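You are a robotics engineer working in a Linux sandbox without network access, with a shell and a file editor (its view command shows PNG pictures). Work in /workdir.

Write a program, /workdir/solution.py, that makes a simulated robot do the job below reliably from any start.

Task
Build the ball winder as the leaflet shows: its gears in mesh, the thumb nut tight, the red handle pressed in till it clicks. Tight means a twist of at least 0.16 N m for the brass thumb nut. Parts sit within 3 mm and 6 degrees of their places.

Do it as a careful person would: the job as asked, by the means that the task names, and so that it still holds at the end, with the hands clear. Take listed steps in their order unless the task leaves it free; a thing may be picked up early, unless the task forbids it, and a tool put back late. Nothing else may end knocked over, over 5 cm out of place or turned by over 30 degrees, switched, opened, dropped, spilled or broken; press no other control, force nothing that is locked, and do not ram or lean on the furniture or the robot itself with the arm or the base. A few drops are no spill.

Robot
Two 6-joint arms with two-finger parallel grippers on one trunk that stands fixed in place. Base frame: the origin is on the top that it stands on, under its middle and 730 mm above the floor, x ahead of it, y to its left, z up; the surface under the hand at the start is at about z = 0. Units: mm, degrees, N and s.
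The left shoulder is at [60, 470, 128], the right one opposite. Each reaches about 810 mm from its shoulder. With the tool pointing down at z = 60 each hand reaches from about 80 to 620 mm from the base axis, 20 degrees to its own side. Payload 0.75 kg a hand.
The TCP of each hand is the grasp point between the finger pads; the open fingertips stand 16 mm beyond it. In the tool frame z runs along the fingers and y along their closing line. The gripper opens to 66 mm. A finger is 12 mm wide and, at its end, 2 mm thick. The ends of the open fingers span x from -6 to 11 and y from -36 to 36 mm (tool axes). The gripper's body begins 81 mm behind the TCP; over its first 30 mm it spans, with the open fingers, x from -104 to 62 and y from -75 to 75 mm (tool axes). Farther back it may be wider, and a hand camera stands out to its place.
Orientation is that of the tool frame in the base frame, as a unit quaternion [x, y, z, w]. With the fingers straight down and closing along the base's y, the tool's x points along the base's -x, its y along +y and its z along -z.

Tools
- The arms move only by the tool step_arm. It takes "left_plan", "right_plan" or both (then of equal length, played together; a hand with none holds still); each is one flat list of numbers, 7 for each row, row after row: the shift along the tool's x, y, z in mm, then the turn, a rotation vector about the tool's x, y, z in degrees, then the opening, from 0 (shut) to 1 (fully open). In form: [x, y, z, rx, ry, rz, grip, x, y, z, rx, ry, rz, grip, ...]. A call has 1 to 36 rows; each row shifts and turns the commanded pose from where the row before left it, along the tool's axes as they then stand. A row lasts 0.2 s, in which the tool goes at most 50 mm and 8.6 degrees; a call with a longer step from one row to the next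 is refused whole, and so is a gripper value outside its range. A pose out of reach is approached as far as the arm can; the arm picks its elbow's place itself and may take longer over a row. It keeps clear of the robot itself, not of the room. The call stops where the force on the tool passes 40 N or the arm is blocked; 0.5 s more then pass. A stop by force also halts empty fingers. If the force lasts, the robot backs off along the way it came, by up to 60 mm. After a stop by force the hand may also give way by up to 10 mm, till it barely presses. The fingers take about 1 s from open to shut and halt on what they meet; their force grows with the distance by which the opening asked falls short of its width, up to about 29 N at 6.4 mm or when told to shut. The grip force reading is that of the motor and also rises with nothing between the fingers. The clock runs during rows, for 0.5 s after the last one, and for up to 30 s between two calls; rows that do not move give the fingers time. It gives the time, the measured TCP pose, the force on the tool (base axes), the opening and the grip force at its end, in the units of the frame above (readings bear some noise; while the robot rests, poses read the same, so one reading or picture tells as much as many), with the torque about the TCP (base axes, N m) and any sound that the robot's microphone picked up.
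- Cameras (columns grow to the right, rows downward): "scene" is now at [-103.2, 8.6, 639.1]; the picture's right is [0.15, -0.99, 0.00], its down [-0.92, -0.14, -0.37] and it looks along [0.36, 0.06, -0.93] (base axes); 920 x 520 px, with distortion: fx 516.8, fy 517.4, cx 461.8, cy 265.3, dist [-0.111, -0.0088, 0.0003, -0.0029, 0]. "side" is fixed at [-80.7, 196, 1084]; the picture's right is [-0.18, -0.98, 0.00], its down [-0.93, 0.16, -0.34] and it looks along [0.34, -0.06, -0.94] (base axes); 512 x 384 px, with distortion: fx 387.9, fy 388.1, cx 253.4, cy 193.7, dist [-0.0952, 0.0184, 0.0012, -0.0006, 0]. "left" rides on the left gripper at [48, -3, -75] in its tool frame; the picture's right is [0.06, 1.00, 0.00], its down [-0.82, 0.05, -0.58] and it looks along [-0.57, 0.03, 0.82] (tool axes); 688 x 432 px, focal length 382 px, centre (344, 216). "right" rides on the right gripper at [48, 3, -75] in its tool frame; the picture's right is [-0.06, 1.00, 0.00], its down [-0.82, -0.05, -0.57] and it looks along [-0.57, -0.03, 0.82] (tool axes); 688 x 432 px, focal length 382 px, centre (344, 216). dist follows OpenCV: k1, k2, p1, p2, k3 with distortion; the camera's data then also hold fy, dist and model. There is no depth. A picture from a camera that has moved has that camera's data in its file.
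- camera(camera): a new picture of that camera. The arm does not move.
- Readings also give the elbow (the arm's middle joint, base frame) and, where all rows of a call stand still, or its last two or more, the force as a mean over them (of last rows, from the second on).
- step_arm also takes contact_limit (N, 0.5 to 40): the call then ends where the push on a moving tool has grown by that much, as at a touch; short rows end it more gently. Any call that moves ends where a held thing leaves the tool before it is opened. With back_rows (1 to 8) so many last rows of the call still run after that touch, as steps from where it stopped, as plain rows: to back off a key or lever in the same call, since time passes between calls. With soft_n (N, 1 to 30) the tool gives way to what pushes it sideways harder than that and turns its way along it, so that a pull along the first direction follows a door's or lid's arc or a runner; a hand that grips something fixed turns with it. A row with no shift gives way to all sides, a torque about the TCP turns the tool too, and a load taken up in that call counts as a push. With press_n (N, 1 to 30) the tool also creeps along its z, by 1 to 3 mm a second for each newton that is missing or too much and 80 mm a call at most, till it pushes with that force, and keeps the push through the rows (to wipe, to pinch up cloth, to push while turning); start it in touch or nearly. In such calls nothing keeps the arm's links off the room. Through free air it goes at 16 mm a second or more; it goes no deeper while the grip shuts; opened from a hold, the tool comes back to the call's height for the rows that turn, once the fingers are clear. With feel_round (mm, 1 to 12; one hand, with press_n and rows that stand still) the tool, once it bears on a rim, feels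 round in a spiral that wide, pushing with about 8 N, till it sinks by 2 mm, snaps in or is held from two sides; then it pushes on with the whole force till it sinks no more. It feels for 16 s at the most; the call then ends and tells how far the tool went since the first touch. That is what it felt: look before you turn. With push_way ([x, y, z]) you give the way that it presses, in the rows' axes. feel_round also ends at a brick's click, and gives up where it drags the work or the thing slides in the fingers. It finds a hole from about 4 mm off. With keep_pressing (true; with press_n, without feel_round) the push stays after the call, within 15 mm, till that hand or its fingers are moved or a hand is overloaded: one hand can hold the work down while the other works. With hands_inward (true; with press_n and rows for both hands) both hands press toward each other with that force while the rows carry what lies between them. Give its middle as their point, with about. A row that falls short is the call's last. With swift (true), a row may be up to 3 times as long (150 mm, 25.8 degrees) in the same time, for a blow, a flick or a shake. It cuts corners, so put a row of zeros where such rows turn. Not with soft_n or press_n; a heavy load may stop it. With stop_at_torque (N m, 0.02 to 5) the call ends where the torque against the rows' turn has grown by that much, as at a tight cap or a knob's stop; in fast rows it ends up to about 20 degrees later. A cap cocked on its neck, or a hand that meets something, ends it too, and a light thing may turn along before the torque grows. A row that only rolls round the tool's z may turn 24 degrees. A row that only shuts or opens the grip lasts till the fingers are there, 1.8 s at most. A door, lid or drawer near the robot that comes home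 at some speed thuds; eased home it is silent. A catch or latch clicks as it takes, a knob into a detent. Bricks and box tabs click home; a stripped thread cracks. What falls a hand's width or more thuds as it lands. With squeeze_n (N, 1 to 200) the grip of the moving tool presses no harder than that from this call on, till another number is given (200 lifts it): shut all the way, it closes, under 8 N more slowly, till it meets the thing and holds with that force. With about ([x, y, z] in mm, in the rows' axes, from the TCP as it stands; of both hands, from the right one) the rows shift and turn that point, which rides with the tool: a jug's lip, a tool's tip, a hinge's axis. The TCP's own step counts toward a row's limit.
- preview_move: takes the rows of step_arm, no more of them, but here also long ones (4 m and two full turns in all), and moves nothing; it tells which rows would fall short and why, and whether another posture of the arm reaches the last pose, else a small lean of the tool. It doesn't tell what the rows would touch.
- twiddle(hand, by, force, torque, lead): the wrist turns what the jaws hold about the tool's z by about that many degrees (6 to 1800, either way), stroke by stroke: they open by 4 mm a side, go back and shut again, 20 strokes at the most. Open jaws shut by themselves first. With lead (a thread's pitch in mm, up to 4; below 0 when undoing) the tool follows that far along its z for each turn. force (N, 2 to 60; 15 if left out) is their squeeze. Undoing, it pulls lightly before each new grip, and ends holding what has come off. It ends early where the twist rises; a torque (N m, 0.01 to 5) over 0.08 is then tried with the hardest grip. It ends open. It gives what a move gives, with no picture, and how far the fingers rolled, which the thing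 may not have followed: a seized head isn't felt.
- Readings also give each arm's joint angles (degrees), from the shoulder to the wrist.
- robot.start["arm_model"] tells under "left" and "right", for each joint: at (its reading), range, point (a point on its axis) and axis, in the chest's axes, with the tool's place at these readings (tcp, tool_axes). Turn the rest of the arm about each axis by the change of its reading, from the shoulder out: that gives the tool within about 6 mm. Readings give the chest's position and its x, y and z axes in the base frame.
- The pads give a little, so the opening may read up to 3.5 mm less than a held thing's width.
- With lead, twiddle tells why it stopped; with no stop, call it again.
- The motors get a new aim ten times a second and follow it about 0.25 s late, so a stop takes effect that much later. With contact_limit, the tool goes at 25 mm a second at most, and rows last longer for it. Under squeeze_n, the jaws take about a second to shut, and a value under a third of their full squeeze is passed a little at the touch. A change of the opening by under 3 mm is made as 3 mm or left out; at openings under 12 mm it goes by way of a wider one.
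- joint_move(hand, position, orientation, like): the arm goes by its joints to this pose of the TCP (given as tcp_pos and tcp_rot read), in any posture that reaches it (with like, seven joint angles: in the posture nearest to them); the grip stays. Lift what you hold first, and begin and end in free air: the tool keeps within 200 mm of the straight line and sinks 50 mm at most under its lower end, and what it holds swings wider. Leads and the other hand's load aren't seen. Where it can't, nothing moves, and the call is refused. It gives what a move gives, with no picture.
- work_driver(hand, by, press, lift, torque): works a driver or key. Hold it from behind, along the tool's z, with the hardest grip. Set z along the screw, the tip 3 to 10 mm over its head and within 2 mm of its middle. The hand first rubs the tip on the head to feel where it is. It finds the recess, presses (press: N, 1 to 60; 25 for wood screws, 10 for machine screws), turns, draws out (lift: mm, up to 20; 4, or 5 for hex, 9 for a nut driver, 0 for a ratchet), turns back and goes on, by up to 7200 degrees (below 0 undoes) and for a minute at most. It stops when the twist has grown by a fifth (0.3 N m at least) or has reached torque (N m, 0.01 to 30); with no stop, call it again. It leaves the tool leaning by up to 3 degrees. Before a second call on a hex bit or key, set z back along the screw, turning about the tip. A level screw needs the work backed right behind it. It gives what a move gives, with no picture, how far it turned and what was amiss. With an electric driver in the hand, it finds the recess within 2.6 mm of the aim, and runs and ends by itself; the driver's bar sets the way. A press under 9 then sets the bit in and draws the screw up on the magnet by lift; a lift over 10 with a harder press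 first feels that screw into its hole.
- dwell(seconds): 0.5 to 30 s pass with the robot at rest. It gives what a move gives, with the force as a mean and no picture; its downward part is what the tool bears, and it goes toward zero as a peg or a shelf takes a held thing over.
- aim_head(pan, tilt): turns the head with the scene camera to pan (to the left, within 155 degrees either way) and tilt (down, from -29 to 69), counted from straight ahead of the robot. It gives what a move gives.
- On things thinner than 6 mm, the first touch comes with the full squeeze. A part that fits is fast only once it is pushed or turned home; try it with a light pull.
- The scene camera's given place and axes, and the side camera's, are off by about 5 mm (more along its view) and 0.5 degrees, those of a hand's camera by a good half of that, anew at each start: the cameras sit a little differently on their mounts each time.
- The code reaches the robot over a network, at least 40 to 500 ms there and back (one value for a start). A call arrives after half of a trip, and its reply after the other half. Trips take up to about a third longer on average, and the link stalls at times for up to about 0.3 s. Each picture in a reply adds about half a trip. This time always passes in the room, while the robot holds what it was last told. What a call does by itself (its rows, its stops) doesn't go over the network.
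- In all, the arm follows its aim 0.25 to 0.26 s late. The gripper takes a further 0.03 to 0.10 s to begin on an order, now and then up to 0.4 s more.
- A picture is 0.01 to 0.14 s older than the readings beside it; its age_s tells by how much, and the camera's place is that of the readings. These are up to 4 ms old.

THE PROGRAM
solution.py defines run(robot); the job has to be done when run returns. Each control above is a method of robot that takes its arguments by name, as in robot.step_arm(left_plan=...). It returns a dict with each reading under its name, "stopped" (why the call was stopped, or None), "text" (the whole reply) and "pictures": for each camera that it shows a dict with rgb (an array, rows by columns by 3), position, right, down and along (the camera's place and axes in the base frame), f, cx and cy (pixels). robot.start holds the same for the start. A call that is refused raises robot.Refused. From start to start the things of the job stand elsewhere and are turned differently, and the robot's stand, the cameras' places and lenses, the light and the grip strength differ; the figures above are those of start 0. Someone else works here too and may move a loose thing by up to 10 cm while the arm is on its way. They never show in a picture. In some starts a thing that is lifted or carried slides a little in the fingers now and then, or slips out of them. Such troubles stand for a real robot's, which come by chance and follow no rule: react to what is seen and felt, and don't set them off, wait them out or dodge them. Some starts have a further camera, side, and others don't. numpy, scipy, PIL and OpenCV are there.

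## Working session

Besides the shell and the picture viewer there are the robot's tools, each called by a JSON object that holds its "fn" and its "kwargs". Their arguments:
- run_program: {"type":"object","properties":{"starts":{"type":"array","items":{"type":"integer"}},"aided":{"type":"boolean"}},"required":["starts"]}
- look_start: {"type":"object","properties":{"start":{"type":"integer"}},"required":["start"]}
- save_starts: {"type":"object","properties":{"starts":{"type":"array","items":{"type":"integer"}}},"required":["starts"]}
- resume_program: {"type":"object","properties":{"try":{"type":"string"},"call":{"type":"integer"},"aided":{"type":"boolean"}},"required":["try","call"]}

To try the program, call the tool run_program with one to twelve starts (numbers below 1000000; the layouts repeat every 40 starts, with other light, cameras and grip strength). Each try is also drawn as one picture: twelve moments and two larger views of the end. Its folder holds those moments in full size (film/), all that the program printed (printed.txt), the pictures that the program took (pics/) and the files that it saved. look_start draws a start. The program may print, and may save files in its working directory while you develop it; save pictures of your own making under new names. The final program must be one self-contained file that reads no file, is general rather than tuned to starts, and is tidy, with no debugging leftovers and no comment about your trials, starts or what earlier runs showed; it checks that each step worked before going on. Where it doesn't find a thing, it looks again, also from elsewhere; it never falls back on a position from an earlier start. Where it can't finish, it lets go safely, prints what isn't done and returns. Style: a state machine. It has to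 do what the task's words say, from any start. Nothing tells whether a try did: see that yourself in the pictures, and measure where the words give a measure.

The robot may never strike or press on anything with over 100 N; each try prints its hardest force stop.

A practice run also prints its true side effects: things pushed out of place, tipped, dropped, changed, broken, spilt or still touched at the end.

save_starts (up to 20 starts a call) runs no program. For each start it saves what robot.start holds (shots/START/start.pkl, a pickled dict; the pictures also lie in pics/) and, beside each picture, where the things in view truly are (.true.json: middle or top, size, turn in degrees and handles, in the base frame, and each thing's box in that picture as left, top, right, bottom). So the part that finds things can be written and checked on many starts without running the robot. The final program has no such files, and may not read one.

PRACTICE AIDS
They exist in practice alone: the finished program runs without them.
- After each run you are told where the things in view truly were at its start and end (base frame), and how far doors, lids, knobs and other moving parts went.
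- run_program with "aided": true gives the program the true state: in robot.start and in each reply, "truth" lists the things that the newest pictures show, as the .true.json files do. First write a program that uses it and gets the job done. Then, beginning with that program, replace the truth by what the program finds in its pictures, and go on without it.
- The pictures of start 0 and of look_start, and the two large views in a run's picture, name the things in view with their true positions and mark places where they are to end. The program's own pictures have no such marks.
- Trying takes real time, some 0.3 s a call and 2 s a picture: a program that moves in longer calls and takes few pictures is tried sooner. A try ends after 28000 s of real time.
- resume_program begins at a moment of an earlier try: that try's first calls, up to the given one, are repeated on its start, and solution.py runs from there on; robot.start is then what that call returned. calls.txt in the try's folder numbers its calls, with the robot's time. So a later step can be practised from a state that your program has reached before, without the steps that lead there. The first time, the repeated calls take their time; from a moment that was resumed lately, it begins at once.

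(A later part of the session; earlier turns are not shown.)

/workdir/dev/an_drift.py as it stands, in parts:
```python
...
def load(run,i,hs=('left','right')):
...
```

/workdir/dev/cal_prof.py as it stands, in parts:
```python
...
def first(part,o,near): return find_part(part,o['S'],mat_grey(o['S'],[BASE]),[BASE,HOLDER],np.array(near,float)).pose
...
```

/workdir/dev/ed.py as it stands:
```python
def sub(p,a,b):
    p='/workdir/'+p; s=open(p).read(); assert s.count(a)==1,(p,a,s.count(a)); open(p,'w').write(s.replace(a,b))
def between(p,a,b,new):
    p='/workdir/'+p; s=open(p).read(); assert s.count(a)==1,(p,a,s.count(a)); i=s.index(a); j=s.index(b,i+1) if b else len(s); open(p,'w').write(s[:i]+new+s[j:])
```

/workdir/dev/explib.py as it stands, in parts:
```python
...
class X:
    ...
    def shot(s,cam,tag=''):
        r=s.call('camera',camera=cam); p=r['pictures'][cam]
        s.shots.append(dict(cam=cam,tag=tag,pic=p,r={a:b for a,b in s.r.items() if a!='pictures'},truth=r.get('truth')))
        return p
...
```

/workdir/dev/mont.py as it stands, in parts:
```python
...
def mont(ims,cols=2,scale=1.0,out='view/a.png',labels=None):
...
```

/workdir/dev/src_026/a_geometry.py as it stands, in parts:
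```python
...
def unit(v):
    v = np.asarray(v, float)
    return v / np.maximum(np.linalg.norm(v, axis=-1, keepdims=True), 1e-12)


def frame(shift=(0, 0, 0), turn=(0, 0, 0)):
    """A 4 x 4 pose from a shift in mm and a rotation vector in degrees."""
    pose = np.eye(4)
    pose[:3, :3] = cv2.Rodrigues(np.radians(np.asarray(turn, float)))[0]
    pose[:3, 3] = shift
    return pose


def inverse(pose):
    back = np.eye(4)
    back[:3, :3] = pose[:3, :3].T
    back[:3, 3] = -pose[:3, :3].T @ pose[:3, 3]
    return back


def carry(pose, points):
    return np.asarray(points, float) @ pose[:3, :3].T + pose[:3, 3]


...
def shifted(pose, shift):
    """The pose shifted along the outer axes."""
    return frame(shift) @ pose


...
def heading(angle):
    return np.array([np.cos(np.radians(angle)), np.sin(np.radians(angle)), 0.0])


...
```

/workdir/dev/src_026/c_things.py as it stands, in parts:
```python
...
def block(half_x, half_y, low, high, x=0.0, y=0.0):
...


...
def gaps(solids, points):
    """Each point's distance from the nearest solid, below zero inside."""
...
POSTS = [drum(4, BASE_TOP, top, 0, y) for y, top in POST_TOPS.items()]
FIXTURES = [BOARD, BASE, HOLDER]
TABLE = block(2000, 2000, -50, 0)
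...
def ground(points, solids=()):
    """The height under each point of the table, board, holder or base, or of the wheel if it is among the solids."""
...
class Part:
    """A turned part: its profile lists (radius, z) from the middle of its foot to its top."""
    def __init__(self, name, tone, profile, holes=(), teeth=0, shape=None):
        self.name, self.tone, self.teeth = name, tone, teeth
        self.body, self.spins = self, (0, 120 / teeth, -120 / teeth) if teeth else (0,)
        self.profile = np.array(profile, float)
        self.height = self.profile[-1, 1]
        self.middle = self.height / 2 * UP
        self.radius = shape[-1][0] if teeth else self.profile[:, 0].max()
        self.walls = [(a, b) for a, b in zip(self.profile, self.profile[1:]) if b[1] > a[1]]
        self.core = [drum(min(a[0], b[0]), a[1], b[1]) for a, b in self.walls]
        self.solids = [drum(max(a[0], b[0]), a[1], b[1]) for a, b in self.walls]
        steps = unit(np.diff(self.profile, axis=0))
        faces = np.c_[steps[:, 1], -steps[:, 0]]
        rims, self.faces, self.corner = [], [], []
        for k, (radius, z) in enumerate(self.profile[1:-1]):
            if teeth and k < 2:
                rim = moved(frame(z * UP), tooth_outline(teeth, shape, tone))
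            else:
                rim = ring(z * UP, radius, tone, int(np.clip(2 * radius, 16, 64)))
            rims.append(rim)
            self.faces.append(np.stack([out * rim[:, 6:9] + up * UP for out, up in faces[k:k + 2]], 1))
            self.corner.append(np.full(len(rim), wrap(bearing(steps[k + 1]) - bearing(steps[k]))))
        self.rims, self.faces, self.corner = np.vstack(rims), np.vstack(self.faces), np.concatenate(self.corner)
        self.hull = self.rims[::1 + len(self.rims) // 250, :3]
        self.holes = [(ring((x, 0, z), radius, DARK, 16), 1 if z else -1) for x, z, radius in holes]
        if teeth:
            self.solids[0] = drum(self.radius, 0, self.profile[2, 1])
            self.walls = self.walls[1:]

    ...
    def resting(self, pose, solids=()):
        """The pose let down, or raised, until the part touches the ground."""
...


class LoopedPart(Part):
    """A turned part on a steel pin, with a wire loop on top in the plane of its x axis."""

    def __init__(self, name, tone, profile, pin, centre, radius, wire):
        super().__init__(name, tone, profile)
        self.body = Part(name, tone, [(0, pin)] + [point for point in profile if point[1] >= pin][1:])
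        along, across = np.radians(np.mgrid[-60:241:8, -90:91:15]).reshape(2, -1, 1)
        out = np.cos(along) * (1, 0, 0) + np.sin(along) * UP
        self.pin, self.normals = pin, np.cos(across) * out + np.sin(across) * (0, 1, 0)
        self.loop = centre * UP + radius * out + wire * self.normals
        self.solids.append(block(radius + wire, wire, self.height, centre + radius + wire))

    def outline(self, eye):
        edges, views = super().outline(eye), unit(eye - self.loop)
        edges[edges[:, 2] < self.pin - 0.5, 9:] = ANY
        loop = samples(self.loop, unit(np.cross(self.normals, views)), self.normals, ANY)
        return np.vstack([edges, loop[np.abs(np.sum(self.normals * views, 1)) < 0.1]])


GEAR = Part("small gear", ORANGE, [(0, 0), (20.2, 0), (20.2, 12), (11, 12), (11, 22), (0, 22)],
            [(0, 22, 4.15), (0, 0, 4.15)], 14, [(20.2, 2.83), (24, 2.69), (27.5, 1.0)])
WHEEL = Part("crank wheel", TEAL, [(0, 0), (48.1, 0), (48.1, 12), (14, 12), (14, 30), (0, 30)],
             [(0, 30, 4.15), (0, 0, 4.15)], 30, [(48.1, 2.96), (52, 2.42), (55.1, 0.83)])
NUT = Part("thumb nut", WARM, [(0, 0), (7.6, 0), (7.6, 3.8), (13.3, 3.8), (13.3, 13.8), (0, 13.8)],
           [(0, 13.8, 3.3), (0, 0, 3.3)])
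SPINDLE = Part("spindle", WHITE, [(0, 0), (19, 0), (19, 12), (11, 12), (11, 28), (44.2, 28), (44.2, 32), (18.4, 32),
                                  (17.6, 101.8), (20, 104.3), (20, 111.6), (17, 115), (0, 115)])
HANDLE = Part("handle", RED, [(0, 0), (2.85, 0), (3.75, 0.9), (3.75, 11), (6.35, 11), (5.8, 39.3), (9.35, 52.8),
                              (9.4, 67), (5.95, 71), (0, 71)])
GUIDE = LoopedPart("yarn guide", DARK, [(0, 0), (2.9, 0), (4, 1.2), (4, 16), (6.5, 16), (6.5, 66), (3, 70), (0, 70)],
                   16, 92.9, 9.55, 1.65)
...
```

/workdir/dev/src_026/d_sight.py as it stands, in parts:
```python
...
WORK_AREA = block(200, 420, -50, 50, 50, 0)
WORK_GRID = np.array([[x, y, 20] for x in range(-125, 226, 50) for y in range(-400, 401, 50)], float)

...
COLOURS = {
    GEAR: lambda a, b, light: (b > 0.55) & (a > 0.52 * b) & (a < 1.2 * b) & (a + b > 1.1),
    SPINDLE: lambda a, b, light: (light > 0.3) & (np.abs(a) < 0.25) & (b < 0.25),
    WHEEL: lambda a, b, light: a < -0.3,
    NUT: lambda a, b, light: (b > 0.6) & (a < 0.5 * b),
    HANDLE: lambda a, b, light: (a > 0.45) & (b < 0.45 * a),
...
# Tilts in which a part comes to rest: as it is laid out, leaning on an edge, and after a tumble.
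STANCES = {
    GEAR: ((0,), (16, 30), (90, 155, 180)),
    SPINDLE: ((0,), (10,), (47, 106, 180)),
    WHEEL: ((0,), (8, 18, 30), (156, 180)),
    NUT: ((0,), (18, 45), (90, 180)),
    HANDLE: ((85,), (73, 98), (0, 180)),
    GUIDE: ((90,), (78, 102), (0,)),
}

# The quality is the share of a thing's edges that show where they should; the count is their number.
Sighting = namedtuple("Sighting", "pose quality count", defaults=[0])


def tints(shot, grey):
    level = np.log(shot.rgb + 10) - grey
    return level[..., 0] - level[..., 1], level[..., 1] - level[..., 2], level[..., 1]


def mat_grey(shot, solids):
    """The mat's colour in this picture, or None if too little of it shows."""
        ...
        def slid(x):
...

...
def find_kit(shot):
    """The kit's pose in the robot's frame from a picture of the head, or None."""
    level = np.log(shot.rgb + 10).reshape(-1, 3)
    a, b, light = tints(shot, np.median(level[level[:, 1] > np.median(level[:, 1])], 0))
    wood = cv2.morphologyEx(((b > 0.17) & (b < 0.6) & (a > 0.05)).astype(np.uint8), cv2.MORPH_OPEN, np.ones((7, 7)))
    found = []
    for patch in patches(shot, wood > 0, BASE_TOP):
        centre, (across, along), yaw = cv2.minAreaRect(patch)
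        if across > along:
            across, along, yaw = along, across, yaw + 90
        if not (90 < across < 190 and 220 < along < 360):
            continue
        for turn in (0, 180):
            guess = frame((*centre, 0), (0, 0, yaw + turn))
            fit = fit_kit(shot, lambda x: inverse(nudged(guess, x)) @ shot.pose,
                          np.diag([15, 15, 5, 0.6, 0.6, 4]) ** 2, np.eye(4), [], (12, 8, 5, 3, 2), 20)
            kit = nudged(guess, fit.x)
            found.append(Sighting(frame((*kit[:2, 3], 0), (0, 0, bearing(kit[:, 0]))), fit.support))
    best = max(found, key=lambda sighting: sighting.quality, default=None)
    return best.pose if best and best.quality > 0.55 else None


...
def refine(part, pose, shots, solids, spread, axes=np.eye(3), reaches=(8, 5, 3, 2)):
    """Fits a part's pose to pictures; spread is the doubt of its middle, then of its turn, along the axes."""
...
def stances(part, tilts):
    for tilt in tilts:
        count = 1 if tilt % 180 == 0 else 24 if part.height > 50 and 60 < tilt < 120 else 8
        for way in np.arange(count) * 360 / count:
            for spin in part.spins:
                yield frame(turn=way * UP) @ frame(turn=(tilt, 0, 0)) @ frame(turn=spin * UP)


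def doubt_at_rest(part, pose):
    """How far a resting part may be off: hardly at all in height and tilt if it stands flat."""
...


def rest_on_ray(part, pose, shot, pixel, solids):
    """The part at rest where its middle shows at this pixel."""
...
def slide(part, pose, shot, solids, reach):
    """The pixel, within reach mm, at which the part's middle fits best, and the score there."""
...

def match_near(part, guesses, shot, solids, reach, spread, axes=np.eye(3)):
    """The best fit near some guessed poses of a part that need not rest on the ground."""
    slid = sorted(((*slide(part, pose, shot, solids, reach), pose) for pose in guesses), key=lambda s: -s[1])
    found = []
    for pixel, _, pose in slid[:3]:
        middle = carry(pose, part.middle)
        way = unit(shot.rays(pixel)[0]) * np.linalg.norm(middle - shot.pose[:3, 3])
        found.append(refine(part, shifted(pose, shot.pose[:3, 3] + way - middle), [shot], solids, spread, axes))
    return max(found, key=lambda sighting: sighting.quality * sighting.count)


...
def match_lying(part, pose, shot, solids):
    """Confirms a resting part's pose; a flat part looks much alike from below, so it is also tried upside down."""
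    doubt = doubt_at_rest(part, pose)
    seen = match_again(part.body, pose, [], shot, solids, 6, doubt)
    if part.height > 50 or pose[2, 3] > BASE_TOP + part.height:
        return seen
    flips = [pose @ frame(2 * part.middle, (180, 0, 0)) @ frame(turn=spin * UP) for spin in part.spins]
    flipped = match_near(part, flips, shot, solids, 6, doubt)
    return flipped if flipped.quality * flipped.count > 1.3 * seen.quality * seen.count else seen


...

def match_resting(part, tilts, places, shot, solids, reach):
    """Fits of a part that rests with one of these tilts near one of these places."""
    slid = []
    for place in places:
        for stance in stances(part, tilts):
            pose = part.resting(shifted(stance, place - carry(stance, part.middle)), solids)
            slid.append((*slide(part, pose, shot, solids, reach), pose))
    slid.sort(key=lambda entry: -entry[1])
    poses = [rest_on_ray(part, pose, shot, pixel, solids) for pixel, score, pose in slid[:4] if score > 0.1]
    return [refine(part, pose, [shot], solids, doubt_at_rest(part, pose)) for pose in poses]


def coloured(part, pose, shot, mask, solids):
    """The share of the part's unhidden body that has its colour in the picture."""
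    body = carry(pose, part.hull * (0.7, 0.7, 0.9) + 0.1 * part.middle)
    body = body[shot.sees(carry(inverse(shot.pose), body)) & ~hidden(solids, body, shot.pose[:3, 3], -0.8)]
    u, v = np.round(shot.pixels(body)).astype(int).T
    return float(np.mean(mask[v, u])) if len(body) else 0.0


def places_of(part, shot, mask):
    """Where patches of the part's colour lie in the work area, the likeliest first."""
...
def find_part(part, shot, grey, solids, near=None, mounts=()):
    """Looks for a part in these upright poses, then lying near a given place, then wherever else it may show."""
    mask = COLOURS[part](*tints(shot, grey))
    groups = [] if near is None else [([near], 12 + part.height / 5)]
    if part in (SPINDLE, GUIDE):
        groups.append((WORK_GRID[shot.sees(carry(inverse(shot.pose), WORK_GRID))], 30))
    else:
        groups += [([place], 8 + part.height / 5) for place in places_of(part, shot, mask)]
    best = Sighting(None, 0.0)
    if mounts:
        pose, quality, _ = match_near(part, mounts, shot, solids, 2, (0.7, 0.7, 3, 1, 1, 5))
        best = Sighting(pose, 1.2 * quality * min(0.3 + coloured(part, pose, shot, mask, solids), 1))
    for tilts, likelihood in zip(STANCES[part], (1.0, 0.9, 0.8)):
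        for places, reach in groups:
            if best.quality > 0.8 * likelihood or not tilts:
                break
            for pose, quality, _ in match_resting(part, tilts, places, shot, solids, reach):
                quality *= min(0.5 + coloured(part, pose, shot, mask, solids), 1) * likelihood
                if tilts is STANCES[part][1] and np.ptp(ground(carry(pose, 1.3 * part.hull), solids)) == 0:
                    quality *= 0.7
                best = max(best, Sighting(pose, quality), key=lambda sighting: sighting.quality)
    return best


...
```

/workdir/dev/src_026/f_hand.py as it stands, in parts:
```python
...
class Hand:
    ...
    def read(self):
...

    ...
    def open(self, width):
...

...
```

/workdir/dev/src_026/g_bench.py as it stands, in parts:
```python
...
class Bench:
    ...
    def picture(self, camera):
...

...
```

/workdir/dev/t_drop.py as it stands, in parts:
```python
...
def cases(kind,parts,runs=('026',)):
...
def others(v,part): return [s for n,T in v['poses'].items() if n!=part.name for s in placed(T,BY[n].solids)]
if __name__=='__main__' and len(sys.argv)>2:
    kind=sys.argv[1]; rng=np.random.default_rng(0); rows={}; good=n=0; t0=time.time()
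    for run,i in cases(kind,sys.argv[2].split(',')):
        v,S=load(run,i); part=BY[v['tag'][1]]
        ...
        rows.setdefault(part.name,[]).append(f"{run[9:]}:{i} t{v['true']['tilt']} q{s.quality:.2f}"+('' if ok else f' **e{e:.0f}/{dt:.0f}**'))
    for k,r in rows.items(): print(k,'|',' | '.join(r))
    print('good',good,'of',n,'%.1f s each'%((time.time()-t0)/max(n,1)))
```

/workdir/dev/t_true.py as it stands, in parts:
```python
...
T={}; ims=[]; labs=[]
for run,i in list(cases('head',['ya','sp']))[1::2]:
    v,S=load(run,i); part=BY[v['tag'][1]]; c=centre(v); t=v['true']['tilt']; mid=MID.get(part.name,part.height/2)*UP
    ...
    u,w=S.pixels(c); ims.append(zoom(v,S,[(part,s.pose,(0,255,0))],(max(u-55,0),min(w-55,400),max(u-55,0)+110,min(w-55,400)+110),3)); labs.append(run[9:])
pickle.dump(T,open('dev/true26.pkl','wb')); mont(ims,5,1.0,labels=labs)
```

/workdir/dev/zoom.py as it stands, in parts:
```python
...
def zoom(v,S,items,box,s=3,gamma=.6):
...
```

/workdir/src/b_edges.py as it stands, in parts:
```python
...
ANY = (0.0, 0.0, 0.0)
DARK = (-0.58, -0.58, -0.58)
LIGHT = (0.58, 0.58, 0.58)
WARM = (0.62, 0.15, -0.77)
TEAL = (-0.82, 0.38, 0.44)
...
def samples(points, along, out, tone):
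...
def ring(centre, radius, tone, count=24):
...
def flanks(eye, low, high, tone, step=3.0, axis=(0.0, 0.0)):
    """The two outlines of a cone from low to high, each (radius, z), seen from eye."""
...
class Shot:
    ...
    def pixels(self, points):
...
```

```bash
cd /workdir && pkill -f t_drop.py; python3 - <<'E'
exec(open('dev/ed.py').read())
sub('src/b_edges.py',"LIGHT = (0.58, 0.58, 0.58)\n","STEEL = (-0.3, 0.1, 0.95)\n")
between('src/c_things.py','class LoopedPart(Part):','\n\nGEAR = Part(','''class LoopedPart(Part):
    """A turned part on a pin, with a wire loop on top in the plane of its x axis."""

    def __init__(self, name, tone, profile, pin, centre, radius, wire):
        super().__init__(name, tone, profile)
        self.body = Part(name, tone, [(0, pin)] + [point for point in profile if point[1] >= pin][1:])
        along, across = np.radians(np.mgrid[-60:241:8, -90:270:15]).reshape(2, -1, 1)
        out = np.cos(along) * (1, 0, 0) + np.sin(along) * UP
        self.outer, self.normals = across[:, 0] < 1.6, np.cos(across) * out + np.sin(across) * (0, 1, 0)
        self.loop, self.stem = centre * UP + radius * out + wire * self.normals, ((wire, self.height), (wire, centre - radius))
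        self.solids.append(block(radius + wire, wire, self.height, centre + radius + wire))
        self.hull = np.vstack([self.hull, self.loop[::31]])

    def outline(self, eye):
        views = unit(eye - self.loop)
        faced = abs(views[0, 1]) > 0.45
        loop = samples(self.loop, unit(np.cross(self.normals, views)), self.normals, STEEL if faced else ANY)
        shows = (np.abs(np.sum(self.normals * views, 1)) < (0.13 if faced else 0.1)) & (self.outer | faced)
        return np.vstack([super().outline(eye), loop[shows]] + [flanks(eye, *self.stem, STEEL, 1.5)] * int(faced))
''')
sub('src/c_things.py',"""        self.hull = self.rims[::1 + len(self.rims) // 250, :3]
""","""        waists = [ring(z * UP, r, tone, 8) for a, b in self.walls for r, z in np.linspace(a, b, int(b[1] - a[1]) // 7)[1:-1]]
        self.hull = np.vstack([self.rims[::1 + len(self.rims) // 250]] + waists)[:, :3]
""")
between('src/d_sight.py','STANCES = {','\n# The quality','''STANCES = {
    GEAR: ((0,), (16, 30), (90, 155, 180)),
    SPINDLE: ((0,), (10,), (47, 106, 124, 180)),
    WHEEL: ((0,), (8, 18, 30), (156, 180)),
    NUT: ((0,), (18, 45), (90, 180)),
    HANDLE: ((85,), (73, 98), (0, 180)),
    GUIDE: ((90,), (68, 110), ()),
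}
''')
between('src/d_sight.py','def match_resting(','def coloured(','''def turn_to_fit(part, pose, shot, solids):
    """Turns a tilted part at rest, in ever smaller steps, to where its outline lies best on the picture."""
    for angle, way in product((12, 6, 3), range(3) if abs(pose[2, 2]) < 0.999 else ()):
        middle, axis = carry(pose, part.middle), (UP, unit(np.cross(UP, pose[:3, 2])) / 2, 3 * pose[:3, 2])[way]
        turned = [frame(middle, share * angle * axis) @ shifted(pose, -middle) for share in (0, -1, 1)]
        pixel, _, pose = slides(part, turned, shot, solids, angle)[0]
        pose = rest_on_ray(part, pose, shot, pixel, solids)
    return pose


def match_resting(part, tilts, places, shot, solids, reach):
    """Fits of a part that rests with one of these tilts near one of these places."""
    guesses = [part.resting(shifted(stance, place - carry(stance, part.middle)), solids)
               for stance in stances(part, tilts) for place in places]
    poses = [turn_to_fit(part, rest_on_ray(part, pose, shot, pixel, solids), shot, solids)
             for pixel, score, pose in slides(part, guesses, shot, solids, reach)[:5 + len(places) // 8] if score > 0.1]
    return [refine(part, pose, [shot], solids, doubt_at_rest(part, pose), reaches=(5, 4, 3, 2)) for pose in poses]


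''')
sub('src/d_sight.py','''    slid = sorted(((*slide(part, pose, shot, solids, reach), pose) for pose in guesses), key=lambda s: -s[1])
    found = []
    for pixel, _, pose in slid[:3]:
''','''    found = []
    for pixel, _, pose in slides(part, guesses, shot, solids, reach)[:3]:
''')
sub('src/d_sight.py','''def match_near(''','''def slides(part, guesses, shot, solids, reach):
    """The best pixel, its score and the pose for each guess; the best first."""
    return sorted(((*slide(part, pose, shot, solids, reach), pose) for pose in guesses), key=lambda entry: -entry[1])


def match_near(''')
sub('src/d_sight.py',"carry(pose, part.hull * (0.7","carry(pose, part.body.hull * (0.7")
E
grep -n "LIGHT" src/*.py; python3 dev/t_true.py | grep guide
```

```text
026_start0 yarn guide 89 -102.0 head -6 q0.58 slide 0.85 e1.5/0.0 1.9 ms
026_start1 yarn guide 70 -90.0 head -112 q0.68 slide 0.88 e0.8/-0.3 1.8 ms
026_start100 yarn guide 90 109.0 head -161 q0.52 slide 0.97 e0.5/-1.1 1.9 ms
026_start103 yarn guide 90 80.0 head -10 q0.59 slide 0.47 e0.9/-1.9 1.9 ms
026_start15 yarn guide 68 135.0 head -107 q0.70 slide 0.97 e1.1/0.9 1.8 ms
026_start2 yarn guide 62 -119.0 head 128 q0.33 slide 0.97 e8.9/-1.2 1.8 ms
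026_start3 yarn guide 90 -145.0 head -52 q0.67 slide 0.91 e0.8/-0.3 1.9 ms
026_start4 yarn guide 70 -123.0 head -78 q0.48 slide 0.67 e2.9/1.3 1.8 ms
026_start7 yarn guide 90 -71.0 head -161 q0.79 slide 0.98 e1.0/1.0 1.8 ms
026_start85 yarn guide 90 75.0 head 163 q0.67 slide 0.89 e1.0/0.2 1.8 ms
```

View /workdir/view/a.png

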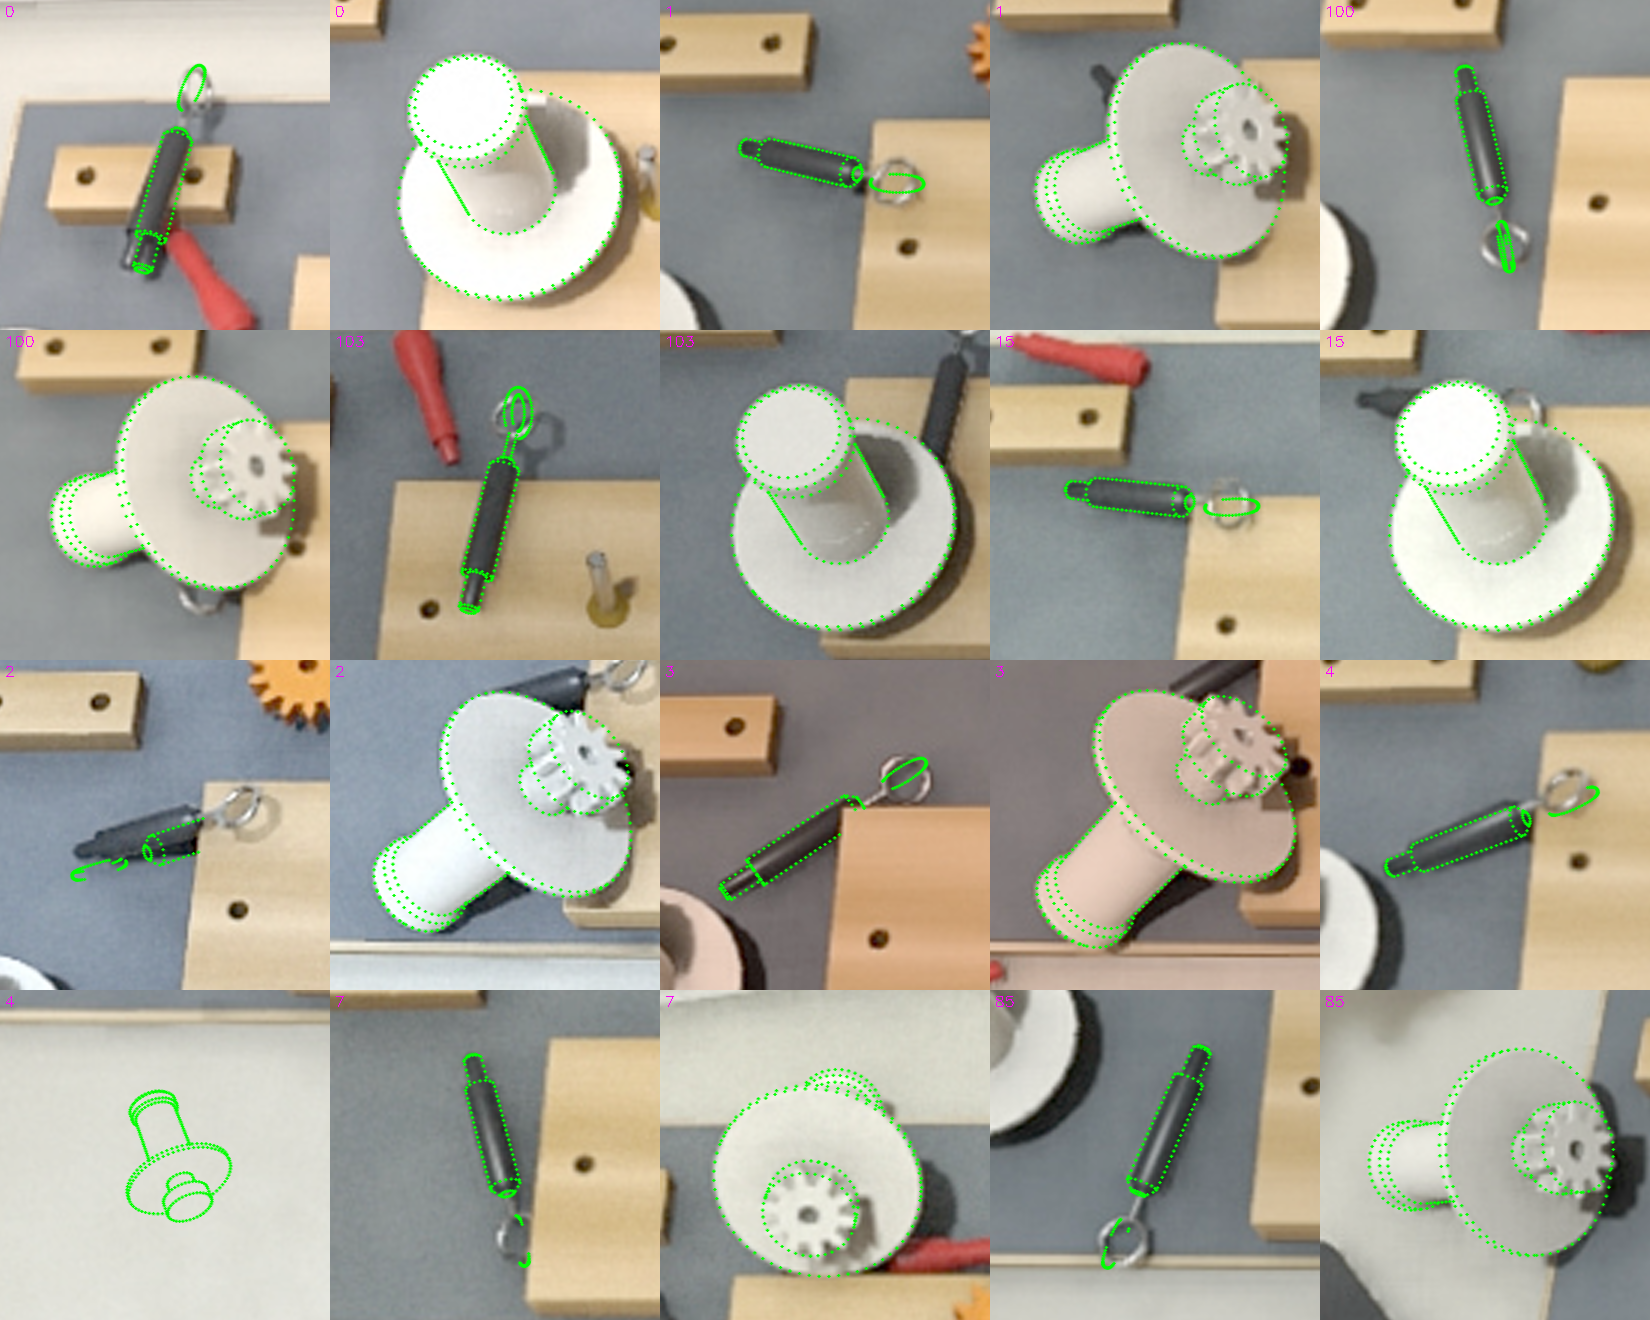

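```bash
cd /workdir && python3 - <<'E'
exec(open('dev/ed.py').read())
between('src/c_things.py','        views = unit(eye - self.loop)\n','\n\nGEAR = Part(','''        views = unit(eye - self.loop)
        aside, faced = abs(views[0, 2]) < 0.75, abs(views[0, 1]) > 0.45
        loop = samples(self.loop, unit(np.cross(self.normals, views)), self.normals, STEEL if aside else ANY)
        shows = (np.abs(np.sum(self.normals * views, 1)) < (0.13 if aside else 0.1)) & (self.outer | (aside and faced))
        return np.vstack([super().outline(eye), loop[shows]] + [flanks(eye, *self.stem, STEEL, 1.5)] * int(aside))
''')
sub('dev/t_true.py',"['ya','sp']))[1::2]:","['ya']))[1::2]+list(cases('head',['sp']))[1::2]:")
sub('dev/t_true.py',"mont(ims,5","mont(ims[:10],5")
E
python3 dev/t_true.py | grep guide
```

```text
026_start0 yarn guide 89 -102.0 head 179 q0.40 slide 0.54 e1.5/0.7 1.9 ms
026_start1 yarn guide 70 -90.0 head -113 q0.66 slide 0.51 e2.1/-3.3 1.9 ms
026_start100 yarn guide 90 109.0 head -162 q0.49 slide 0.63 e1.1/-0.9 1.9 ms
026_start103 yarn guide 90 80.0 head -9 q0.54 slide 0.42 e0.6/-1.1 1.9 ms
026_start15 yarn guide 68 135.0 head -108 q0.56 slide 0.49 e1.6/-1.9 2.0 ms
026_start2 yarn guide 62 -119.0 head -94 q0.33 slide 0.55 e4.0/0.8 2.0 ms
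026_start3 yarn guide 90 -145.0 head -53 q0.71 slide 0.43 e0.3/0.7 2.0 ms
026_start4 yarn guide 70 -123.0 head -72 q0.51 slide 0.45 e2.0/-0.7 1.9 ms
026_start7 yarn guide 90 -71.0 head -161 q0.65 slide 0.58 e2.0/1.7 2.0 ms
026_start85 yarn guide 90 75.0 head 164 q0.73 slide 0.55 e1.1/0.1 1.9 ms
```

View /workdir/view/a.png

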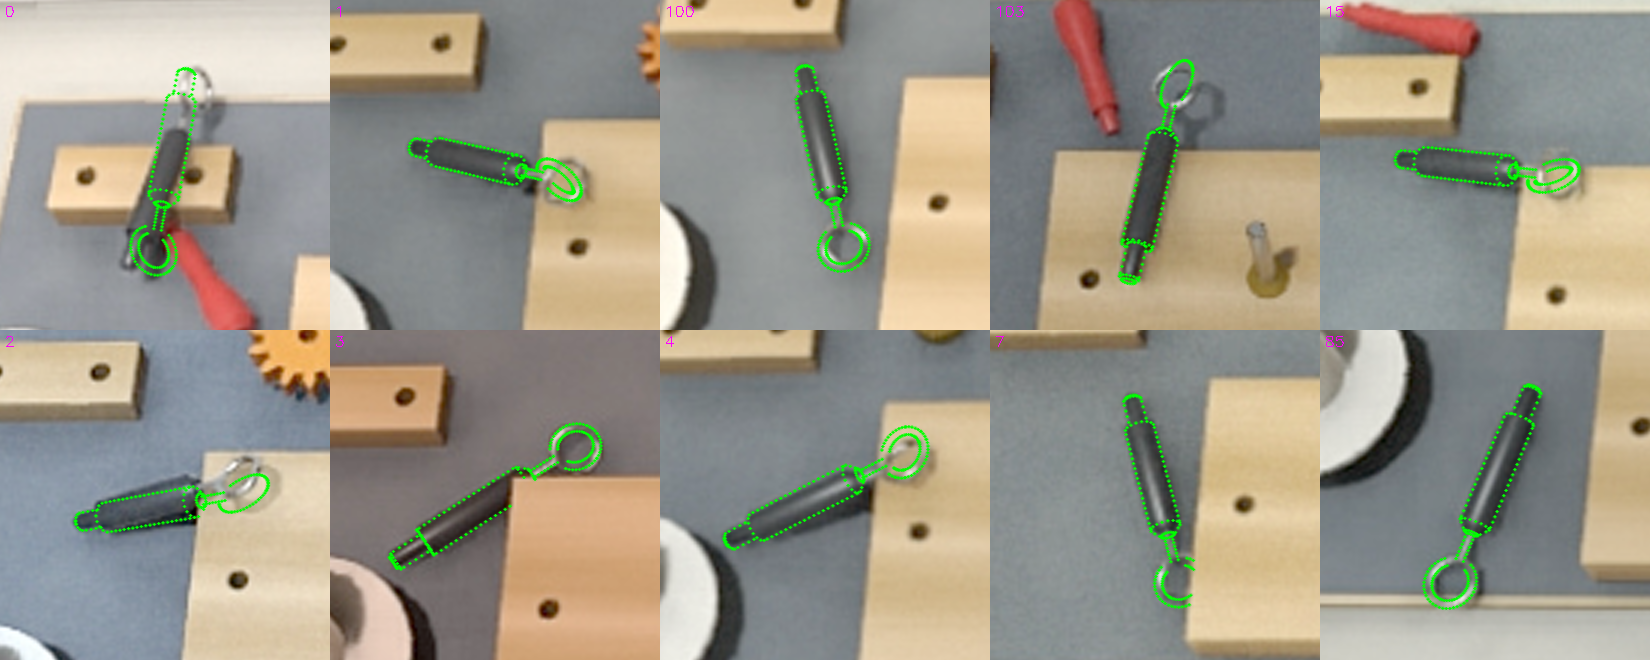

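```bash
cd /workdir && python3 - <<'E'
exec(open('dev/ed.py').read())
sub('src/b_edges.py',"STEEL = (-0.3, 0.1, 0.95)\n","")
between('src/c_things.py','        views = unit(eye - self.loop)\n','\n\nGEAR = Part(','''        views = unit(eye - self.loop)
        faced = abs(views[0, 1]) > 0.6
        loop = samples(self.loop, unit(np.cross(self.normals, views)), self.normals, ANY)
        shows = (np.abs(np.sum(self.normals * views, 1)) < 0.12) & (self.outer | faced)
        return np.vstack([super().outline(eye), loop[shows]] + [flanks(eye, *self.stem, ANY, 1.5)] * int(faced))
''')
between('src/d_sight.py','def turn_to_fit(','def coloured(','''def polish(part, seen, shot, solids):
    """Improves the fit of a tilted part at rest by fitting again from poses round it."""
    for shake in SHAKES if abs(seen.pose[2, 2]) < 0.999 else ():
        if seen.quality > 0.8:
            break
        middle = carry(seen.pose, part.middle)
        pose = frame(middle + shake[:3], shake[3:6]) @ shifted(seen.pose, -middle) @ frame(turn=shake[6] * UP)
        pose = rest_on_ray(part, pose, shot, shot.pixels(middle + shake[:3]), solids)
        seen = max(seen, refine(part, pose, [shot], solids, doubt_at_rest(part, pose)), key=merit)
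    return seen


def match_resting(part, tilts, places, shot, solids, reach):
    """Fits of a part that rests with one of these tilts near one of these places."""
    guesses = [part.resting(shifted(stance, place - carry(stance, part.middle)), solids)
               for stance in stances(part, tilts) for place in places]
    poses = [rest_on_ray(part, pose, shot, pixel, solids)
             for pixel, score, pose in slides(part, guesses, shot, solids, reach)[:4 + len(guesses) // 25] if score > 0.1]
    fits = sorted((refine(part, pose, [shot], solids, doubt_at_rest(part, pose)) for pose in poses), key=merit)
    return [polish(part, seen, shot, solids) for seen in fits[-3:]]


''')
sub('src/d_sight.py','''

def tints(''','''SHAKES = np.random.default_rng(0).normal(size=(30, 7)) * (3, 3, 0, 5, 5, 6, 25)


def merit(sighting):
    return sighting.quality * sighting.count


def tints(''')
sub('src/d_sight.py',"key=lambda sighting: sighting.quality * sighting.count)","key=merit)")
sub('src/d_sight.py',"flipped.quality * flipped.count > 1.3 * seen.quality * seen.count","merit(flipped) > 1.3 * merit(seen)")
E
sed -n 26,36p src/d_sight.py
cat > /tmp/t.py <<'E'
import sys; a=sys.argv; sys.argv=a[:1]
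exec(open('/workdir/dev/t_drop.py').read())
ims=[]; labs=[]
for run,i in list(cases('head',['ya']))[1::2]:
    v,S=load(run,i); part=GUIDE; sol=FIXTURES+others(v,part); grey=mat_grey(S,sol); mask=COLOURS[part](*tints(S,grey))
    im=big(v['pic']['rgb']); im[mask]=(255,0,255)
    for p in places_of(part,S,mask): cv2.circle(im,tuple(S.pixels(p+15*UP).astype(int).tolist()),6,(0,255,0),2)
    ims.append(im[150:,180:860]); labs.append(run[9:])
mont(ims,4,.6,labels=labs)
E
python3 /tmp/t.py
```

```text
}

# The quality is the share of a thing's edges that show where they should; the count is their number.
Sighting = namedtuple("Sighting", "pose quality count", defaults=[0])
SHAKES = np.random.default_rng(0).normal(size=(30, 7)) * (3, 3, 0, 5, 5, 6, 25)


def merit(sighting):
    return sighting.quality * sighting.count
```

View /workdir/view/a.png

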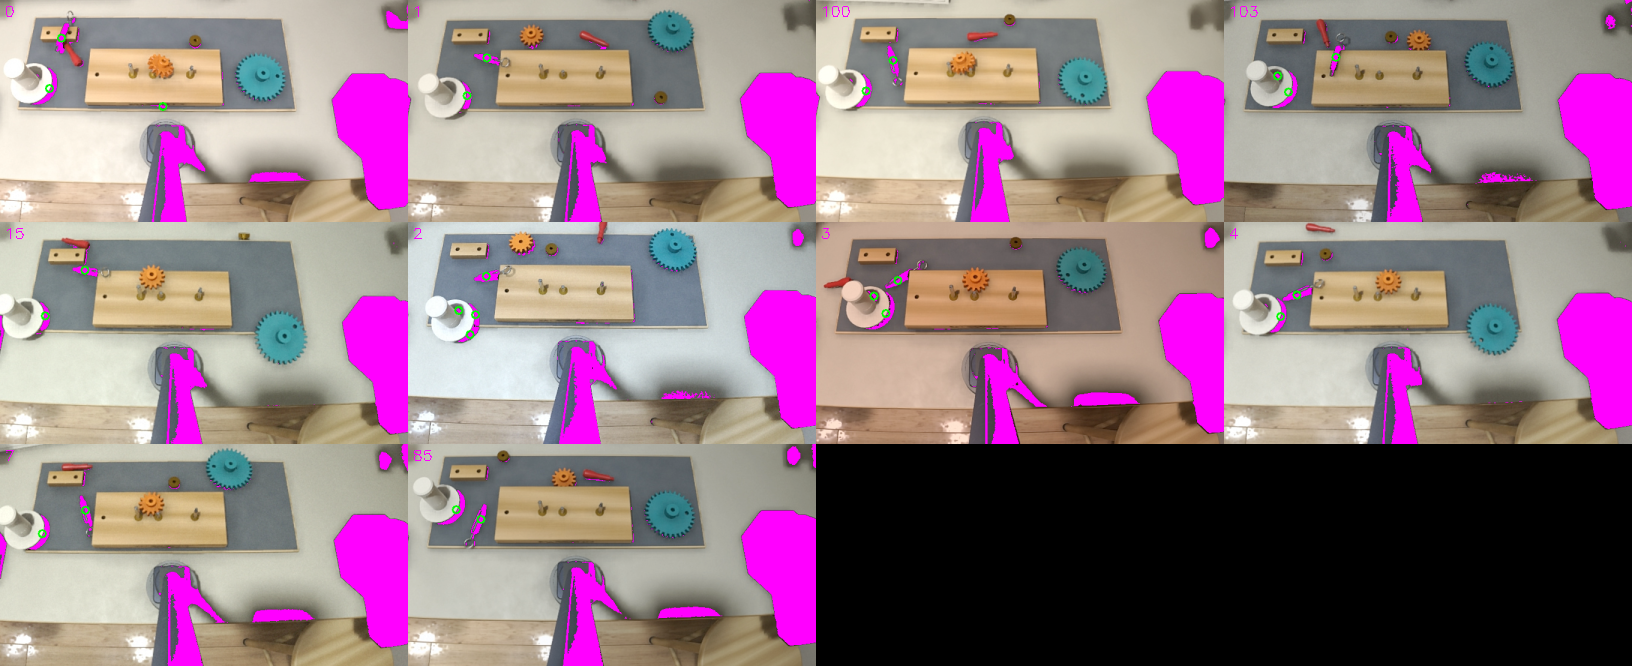

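```bash
cd /workdir && python3 - <<'E'
exec(open('dev/ed.py').read())
sub('src/d_sight.py',"    if part in (SPINDLE, GUIDE):\n","    if part is SPINDLE:\n")
s=open('dev/t_drop.py').read()
s=s.replace("good=n=0;","good=n=0; ims=[]; labs=[];").replace("for run,i in cases(kind,sys.argv[2].split(',')):","for run,i in eval('list(cases(kind,sys.argv[2].split(\",\")))[%s]'%(sys.argv[3] if len(sys.argv)>3 else ':')):")
s=s.replace("    for k,r in rows","""        if s.pose is not None:
            z=3 if kind=='head' else 1; u,w=(S.pixels(c)*z).astype(int); im=zoom(v,S,[(part,s.pose,(0,255,0))],(0,0,999,999),z); w=np.clip(w,0,len(im))
            ims.append(np.pad(im,((160,160),(160,160),(0,0)))[w:w+320,u:u+320]); labs.append(f'{run[9:]}:{i} q{s.quality:.2f}')
    mont(ims,5,1.0 if len(ims)<=10 else .8,labels=labs,out='view/'+os.environ.get('OUT','a')+'.png')
    for k,r in rows""")
open('dev/t_drop.py','w').write(s)
E
(OUT=b python3 dev/t_drop.py head sp 1::2 > /tmp/a.txt 2>&1 &) ; python3 dev/t_drop.py head ya
```

```text
yarn guide | 0:24 t89 q0.80 | 0:25 t89 q0.66 | 1:20 t70 q0.82 | 1:21 t70 q0.79 **e14/-0** | 100:20 t90 q0.71 | 100:21 t90 q0.69 | 103:24 t90 q0.74 | 103:25 t90 q0.79 | 15:20 t68 q0.73 | 15:21 t68 q0.71 **e8/1** | 2:20 t62 q0.65 **e111/-19** | 2:21 t62 q0.67 | 3:20 t90 q0.80 | 3:21 t90 q0.79 | 4:24 t70 q0.66 **e8/-4** | 4:25 t70 q0.67 **e20/23** | 7:20 t90 q0.81 **e24/-2** | 7:21 t90 q0.82 | 85:20 t90 q0.73 | 85:21 t90 q0.73
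good 14 of 20 6.7 s each
```

View /workdir/view/a.png

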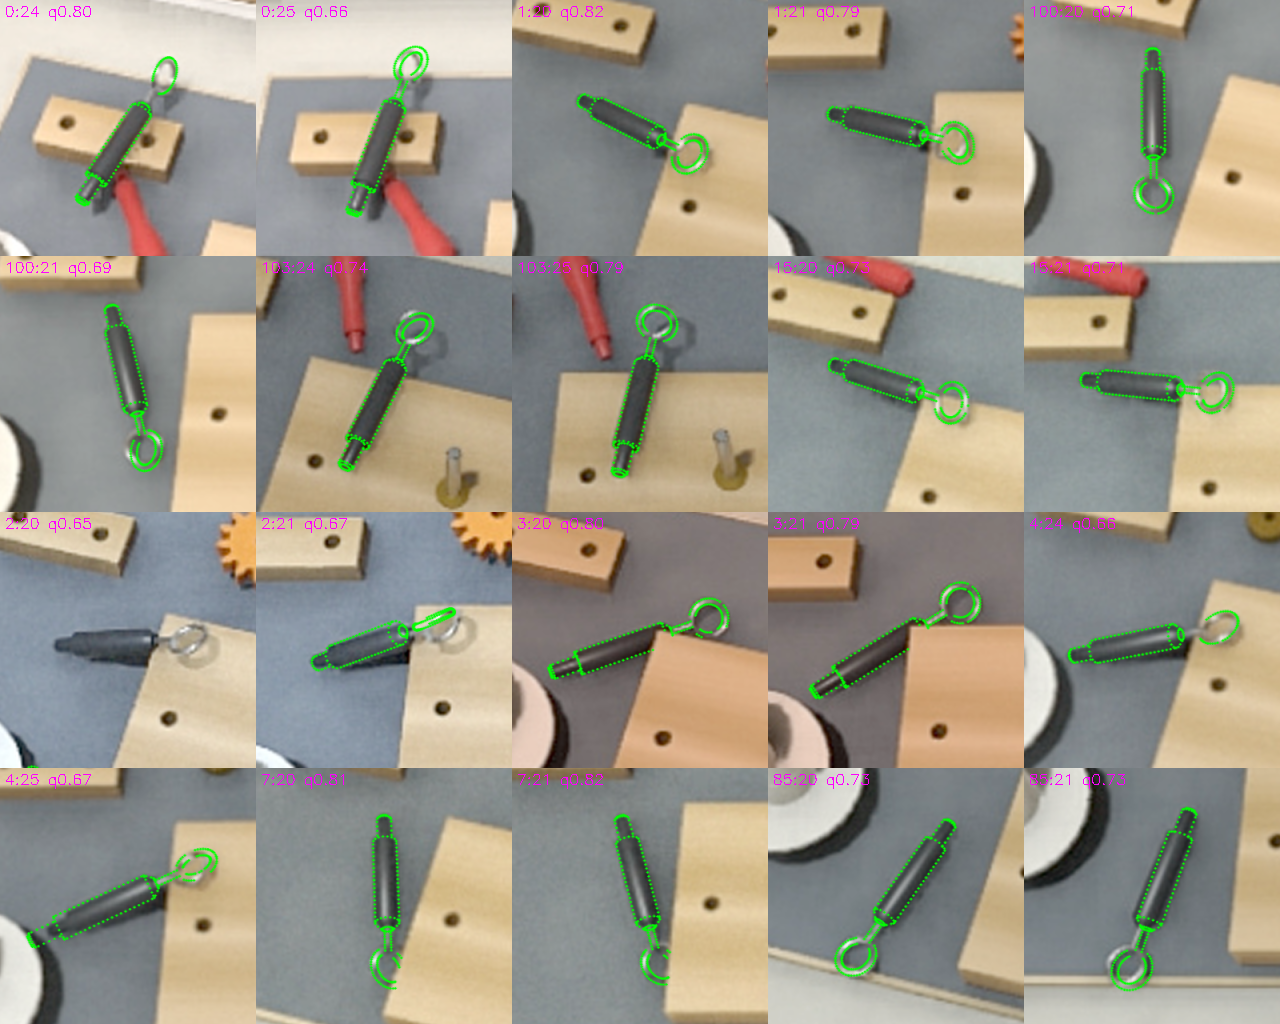

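```bash
cd /workdir && cat /tmp/a.txt; python3 - <<'E'
exec(open('dev/ed.py').read())
sub('src/c_things.py',"""        waists = [ring(z * UP, r, tone, 8) for a, b in self.walls for r, z in np.linspace(a, b, int(b[1] - a[1]) // 7)[1:-1]]
""","""        waists = [ring(z * UP, radius, tone, 10) for a, b in zip(self.profile, self.profile[1:])
                  for radius, z in np.linspace(a, b, 2 + int(np.linalg.norm(b - a) / 12))[1:-1]]
""")
between('src/d_sight.py','def polish(','def coloured(','''def fit_resting(part, pose, pixel, shot, solids):
    """Fits a part at rest with its middle near a pixel. It counts less if much is hidden, or nothing bears it."""
    pose = rest_on_ray(part, pose, shot, pixel, solids)
    pose, quality, count = refine(part, pose, [shot], solids, doubt_at_rest(part, pose))
    hull = carry(pose, part.hull)
    gap = gaps(solids + POSTS + [TABLE], hull)
    feet = hull[gap < max(gap.min(), 0) + 3] - carry(pose, part.middle)
    steady = min(np.max(feet @ heading(way)) for way in range(0, 360, 20)) > -5
    whole = len(part.outline(carry(inverse(pose), shot.pose[:3, 3])))
    return Sighting(pose, np.sqrt(quality * count / whole) * (1 if steady else 0.75), count)


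def polish(part, seen, shot, solids):
    """Improves the fit of a tilted part at rest by fitting again from poses round it."""
    for shake in SHAKES if abs(seen.pose[2, 2]) < 0.999 else ():
        if seen.quality > 0.8:
            break
        middle = carry(seen.pose, part.middle)
        pose = frame(middle, shake[3:6]) @ shifted(seen.pose, -middle) @ frame(turn=shake[6] * UP)
        seen = max(seen, fit_resting(part, pose, shot.pixels(middle + shake[:3]), shot, solids), key=merit)
    return seen


def match_resting(part, tilts, places, shot, solids, reach):
    """Fits of a part that rests with one of these tilts near one of these places."""
    guesses = [part.resting(shifted(stance, place - carry(stance, part.middle)), solids)
               for stance in stances(part, tilts) for place in places]
    fits = [fit_resting(part, pose, pixel, shot, solids)
            for pixel, score, pose in slides(part, guesses, shot, solids, reach)[:3 + int(len(guesses) ** 0.4)] if score > 0.1]
    return [polish(part, seen, shot, solids) for seen in sorted(fits, key=merit)[-3:]]


''')
sub('src/d_sight.py','''                if tilts is STANCES[part][1] and np.ptp(ground(carry(pose, 1.3 * part.hull), solids)) == 0:
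                    quality *= 0.7
''','')
E
python3 dev/t_drop.py head ya; cat /tmp/a.txt
```

```text
yarn guide | 0:24 t89 q0.72 | 0:25 t89 q0.67 | 1:20 t70 q0.83 | 1:21 t70 q0.78 | 100:20 t90 q0.74 **e8/-14** | 100:21 t90 q0.70 | 103:24 t90 q0.73 | 103:25 t90 q0.77 | 15:20 t68 q0.71 | 15:21 t68 q0.64 | 2:20 t62 q0.66 | 2:21 t62 q0.67 | 3:20 t90 q0.75 | 3:21 t90 q0.74 | 4:24 t70 q0.64 **e17/21** | 4:25 t70 q0.59 **e16/22** | 7:20 t90 q0.81 | 7:21 t90 q0.75 | 85:20 t90 q0.73 | 85:21 t90 q0.74
good 17 of 20 8.7 s each
```

```bash
cd /workdir && pkill -f t_drop.py; python3 - <<'E'
exec(open('dev/ed.py').read())
sub('src/d_sight.py',"range(-125, 226, 50) for y in range(-400, 401, 50)","range(-120, 231, 70) for y in range(-385, 386, 70)")
sub('src/d_sight.py',"WORK_GRID))], 30))","WORK_GRID))], 40))")
sub('src/d_sight.py',"60 < tilt < 120 else 8","30 < tilt < 150 else 8")
E
(OUT=b python3 dev/t_drop.py head sp 0::2 > /tmp/a.txt 2>&1 &) ; python3 dev/t_drop.py head sp 1::2; sleep 20; cat /tmp/a.txt
```

```text
spindle | 0:56 t0 q0.69 | 1:56 t125 q0.52 | 100:56 t126 q0.49 | 103:58 t0 q0.74 | 15:58 t0 q0.69 | 2:58 t126 q0.53 | 3:58 t126 q0.58 | 4:56 t107 q0.33 **e836/-48** | 7:58 t124 q0.53 | 85:58 t113 q0.31 **e323/-97**
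good 8 of 10 29.0 s each
spindle | 0:55 t0 q0.67 | 1:55 t125 q0.48 | 100:55 t126 q0.50 | 103:57 t0 q0.73 | 15:57 t0 q0.70 | 2:57 t126 q0.52 | 3:57 t126 q0.55 | 4:55 t107 q0.36 **e843/-54** | 7:57 t124 q0.54 | 85:57 t113 q0.33 **e323/-96**
good 8 of 10 28.8 s each
```

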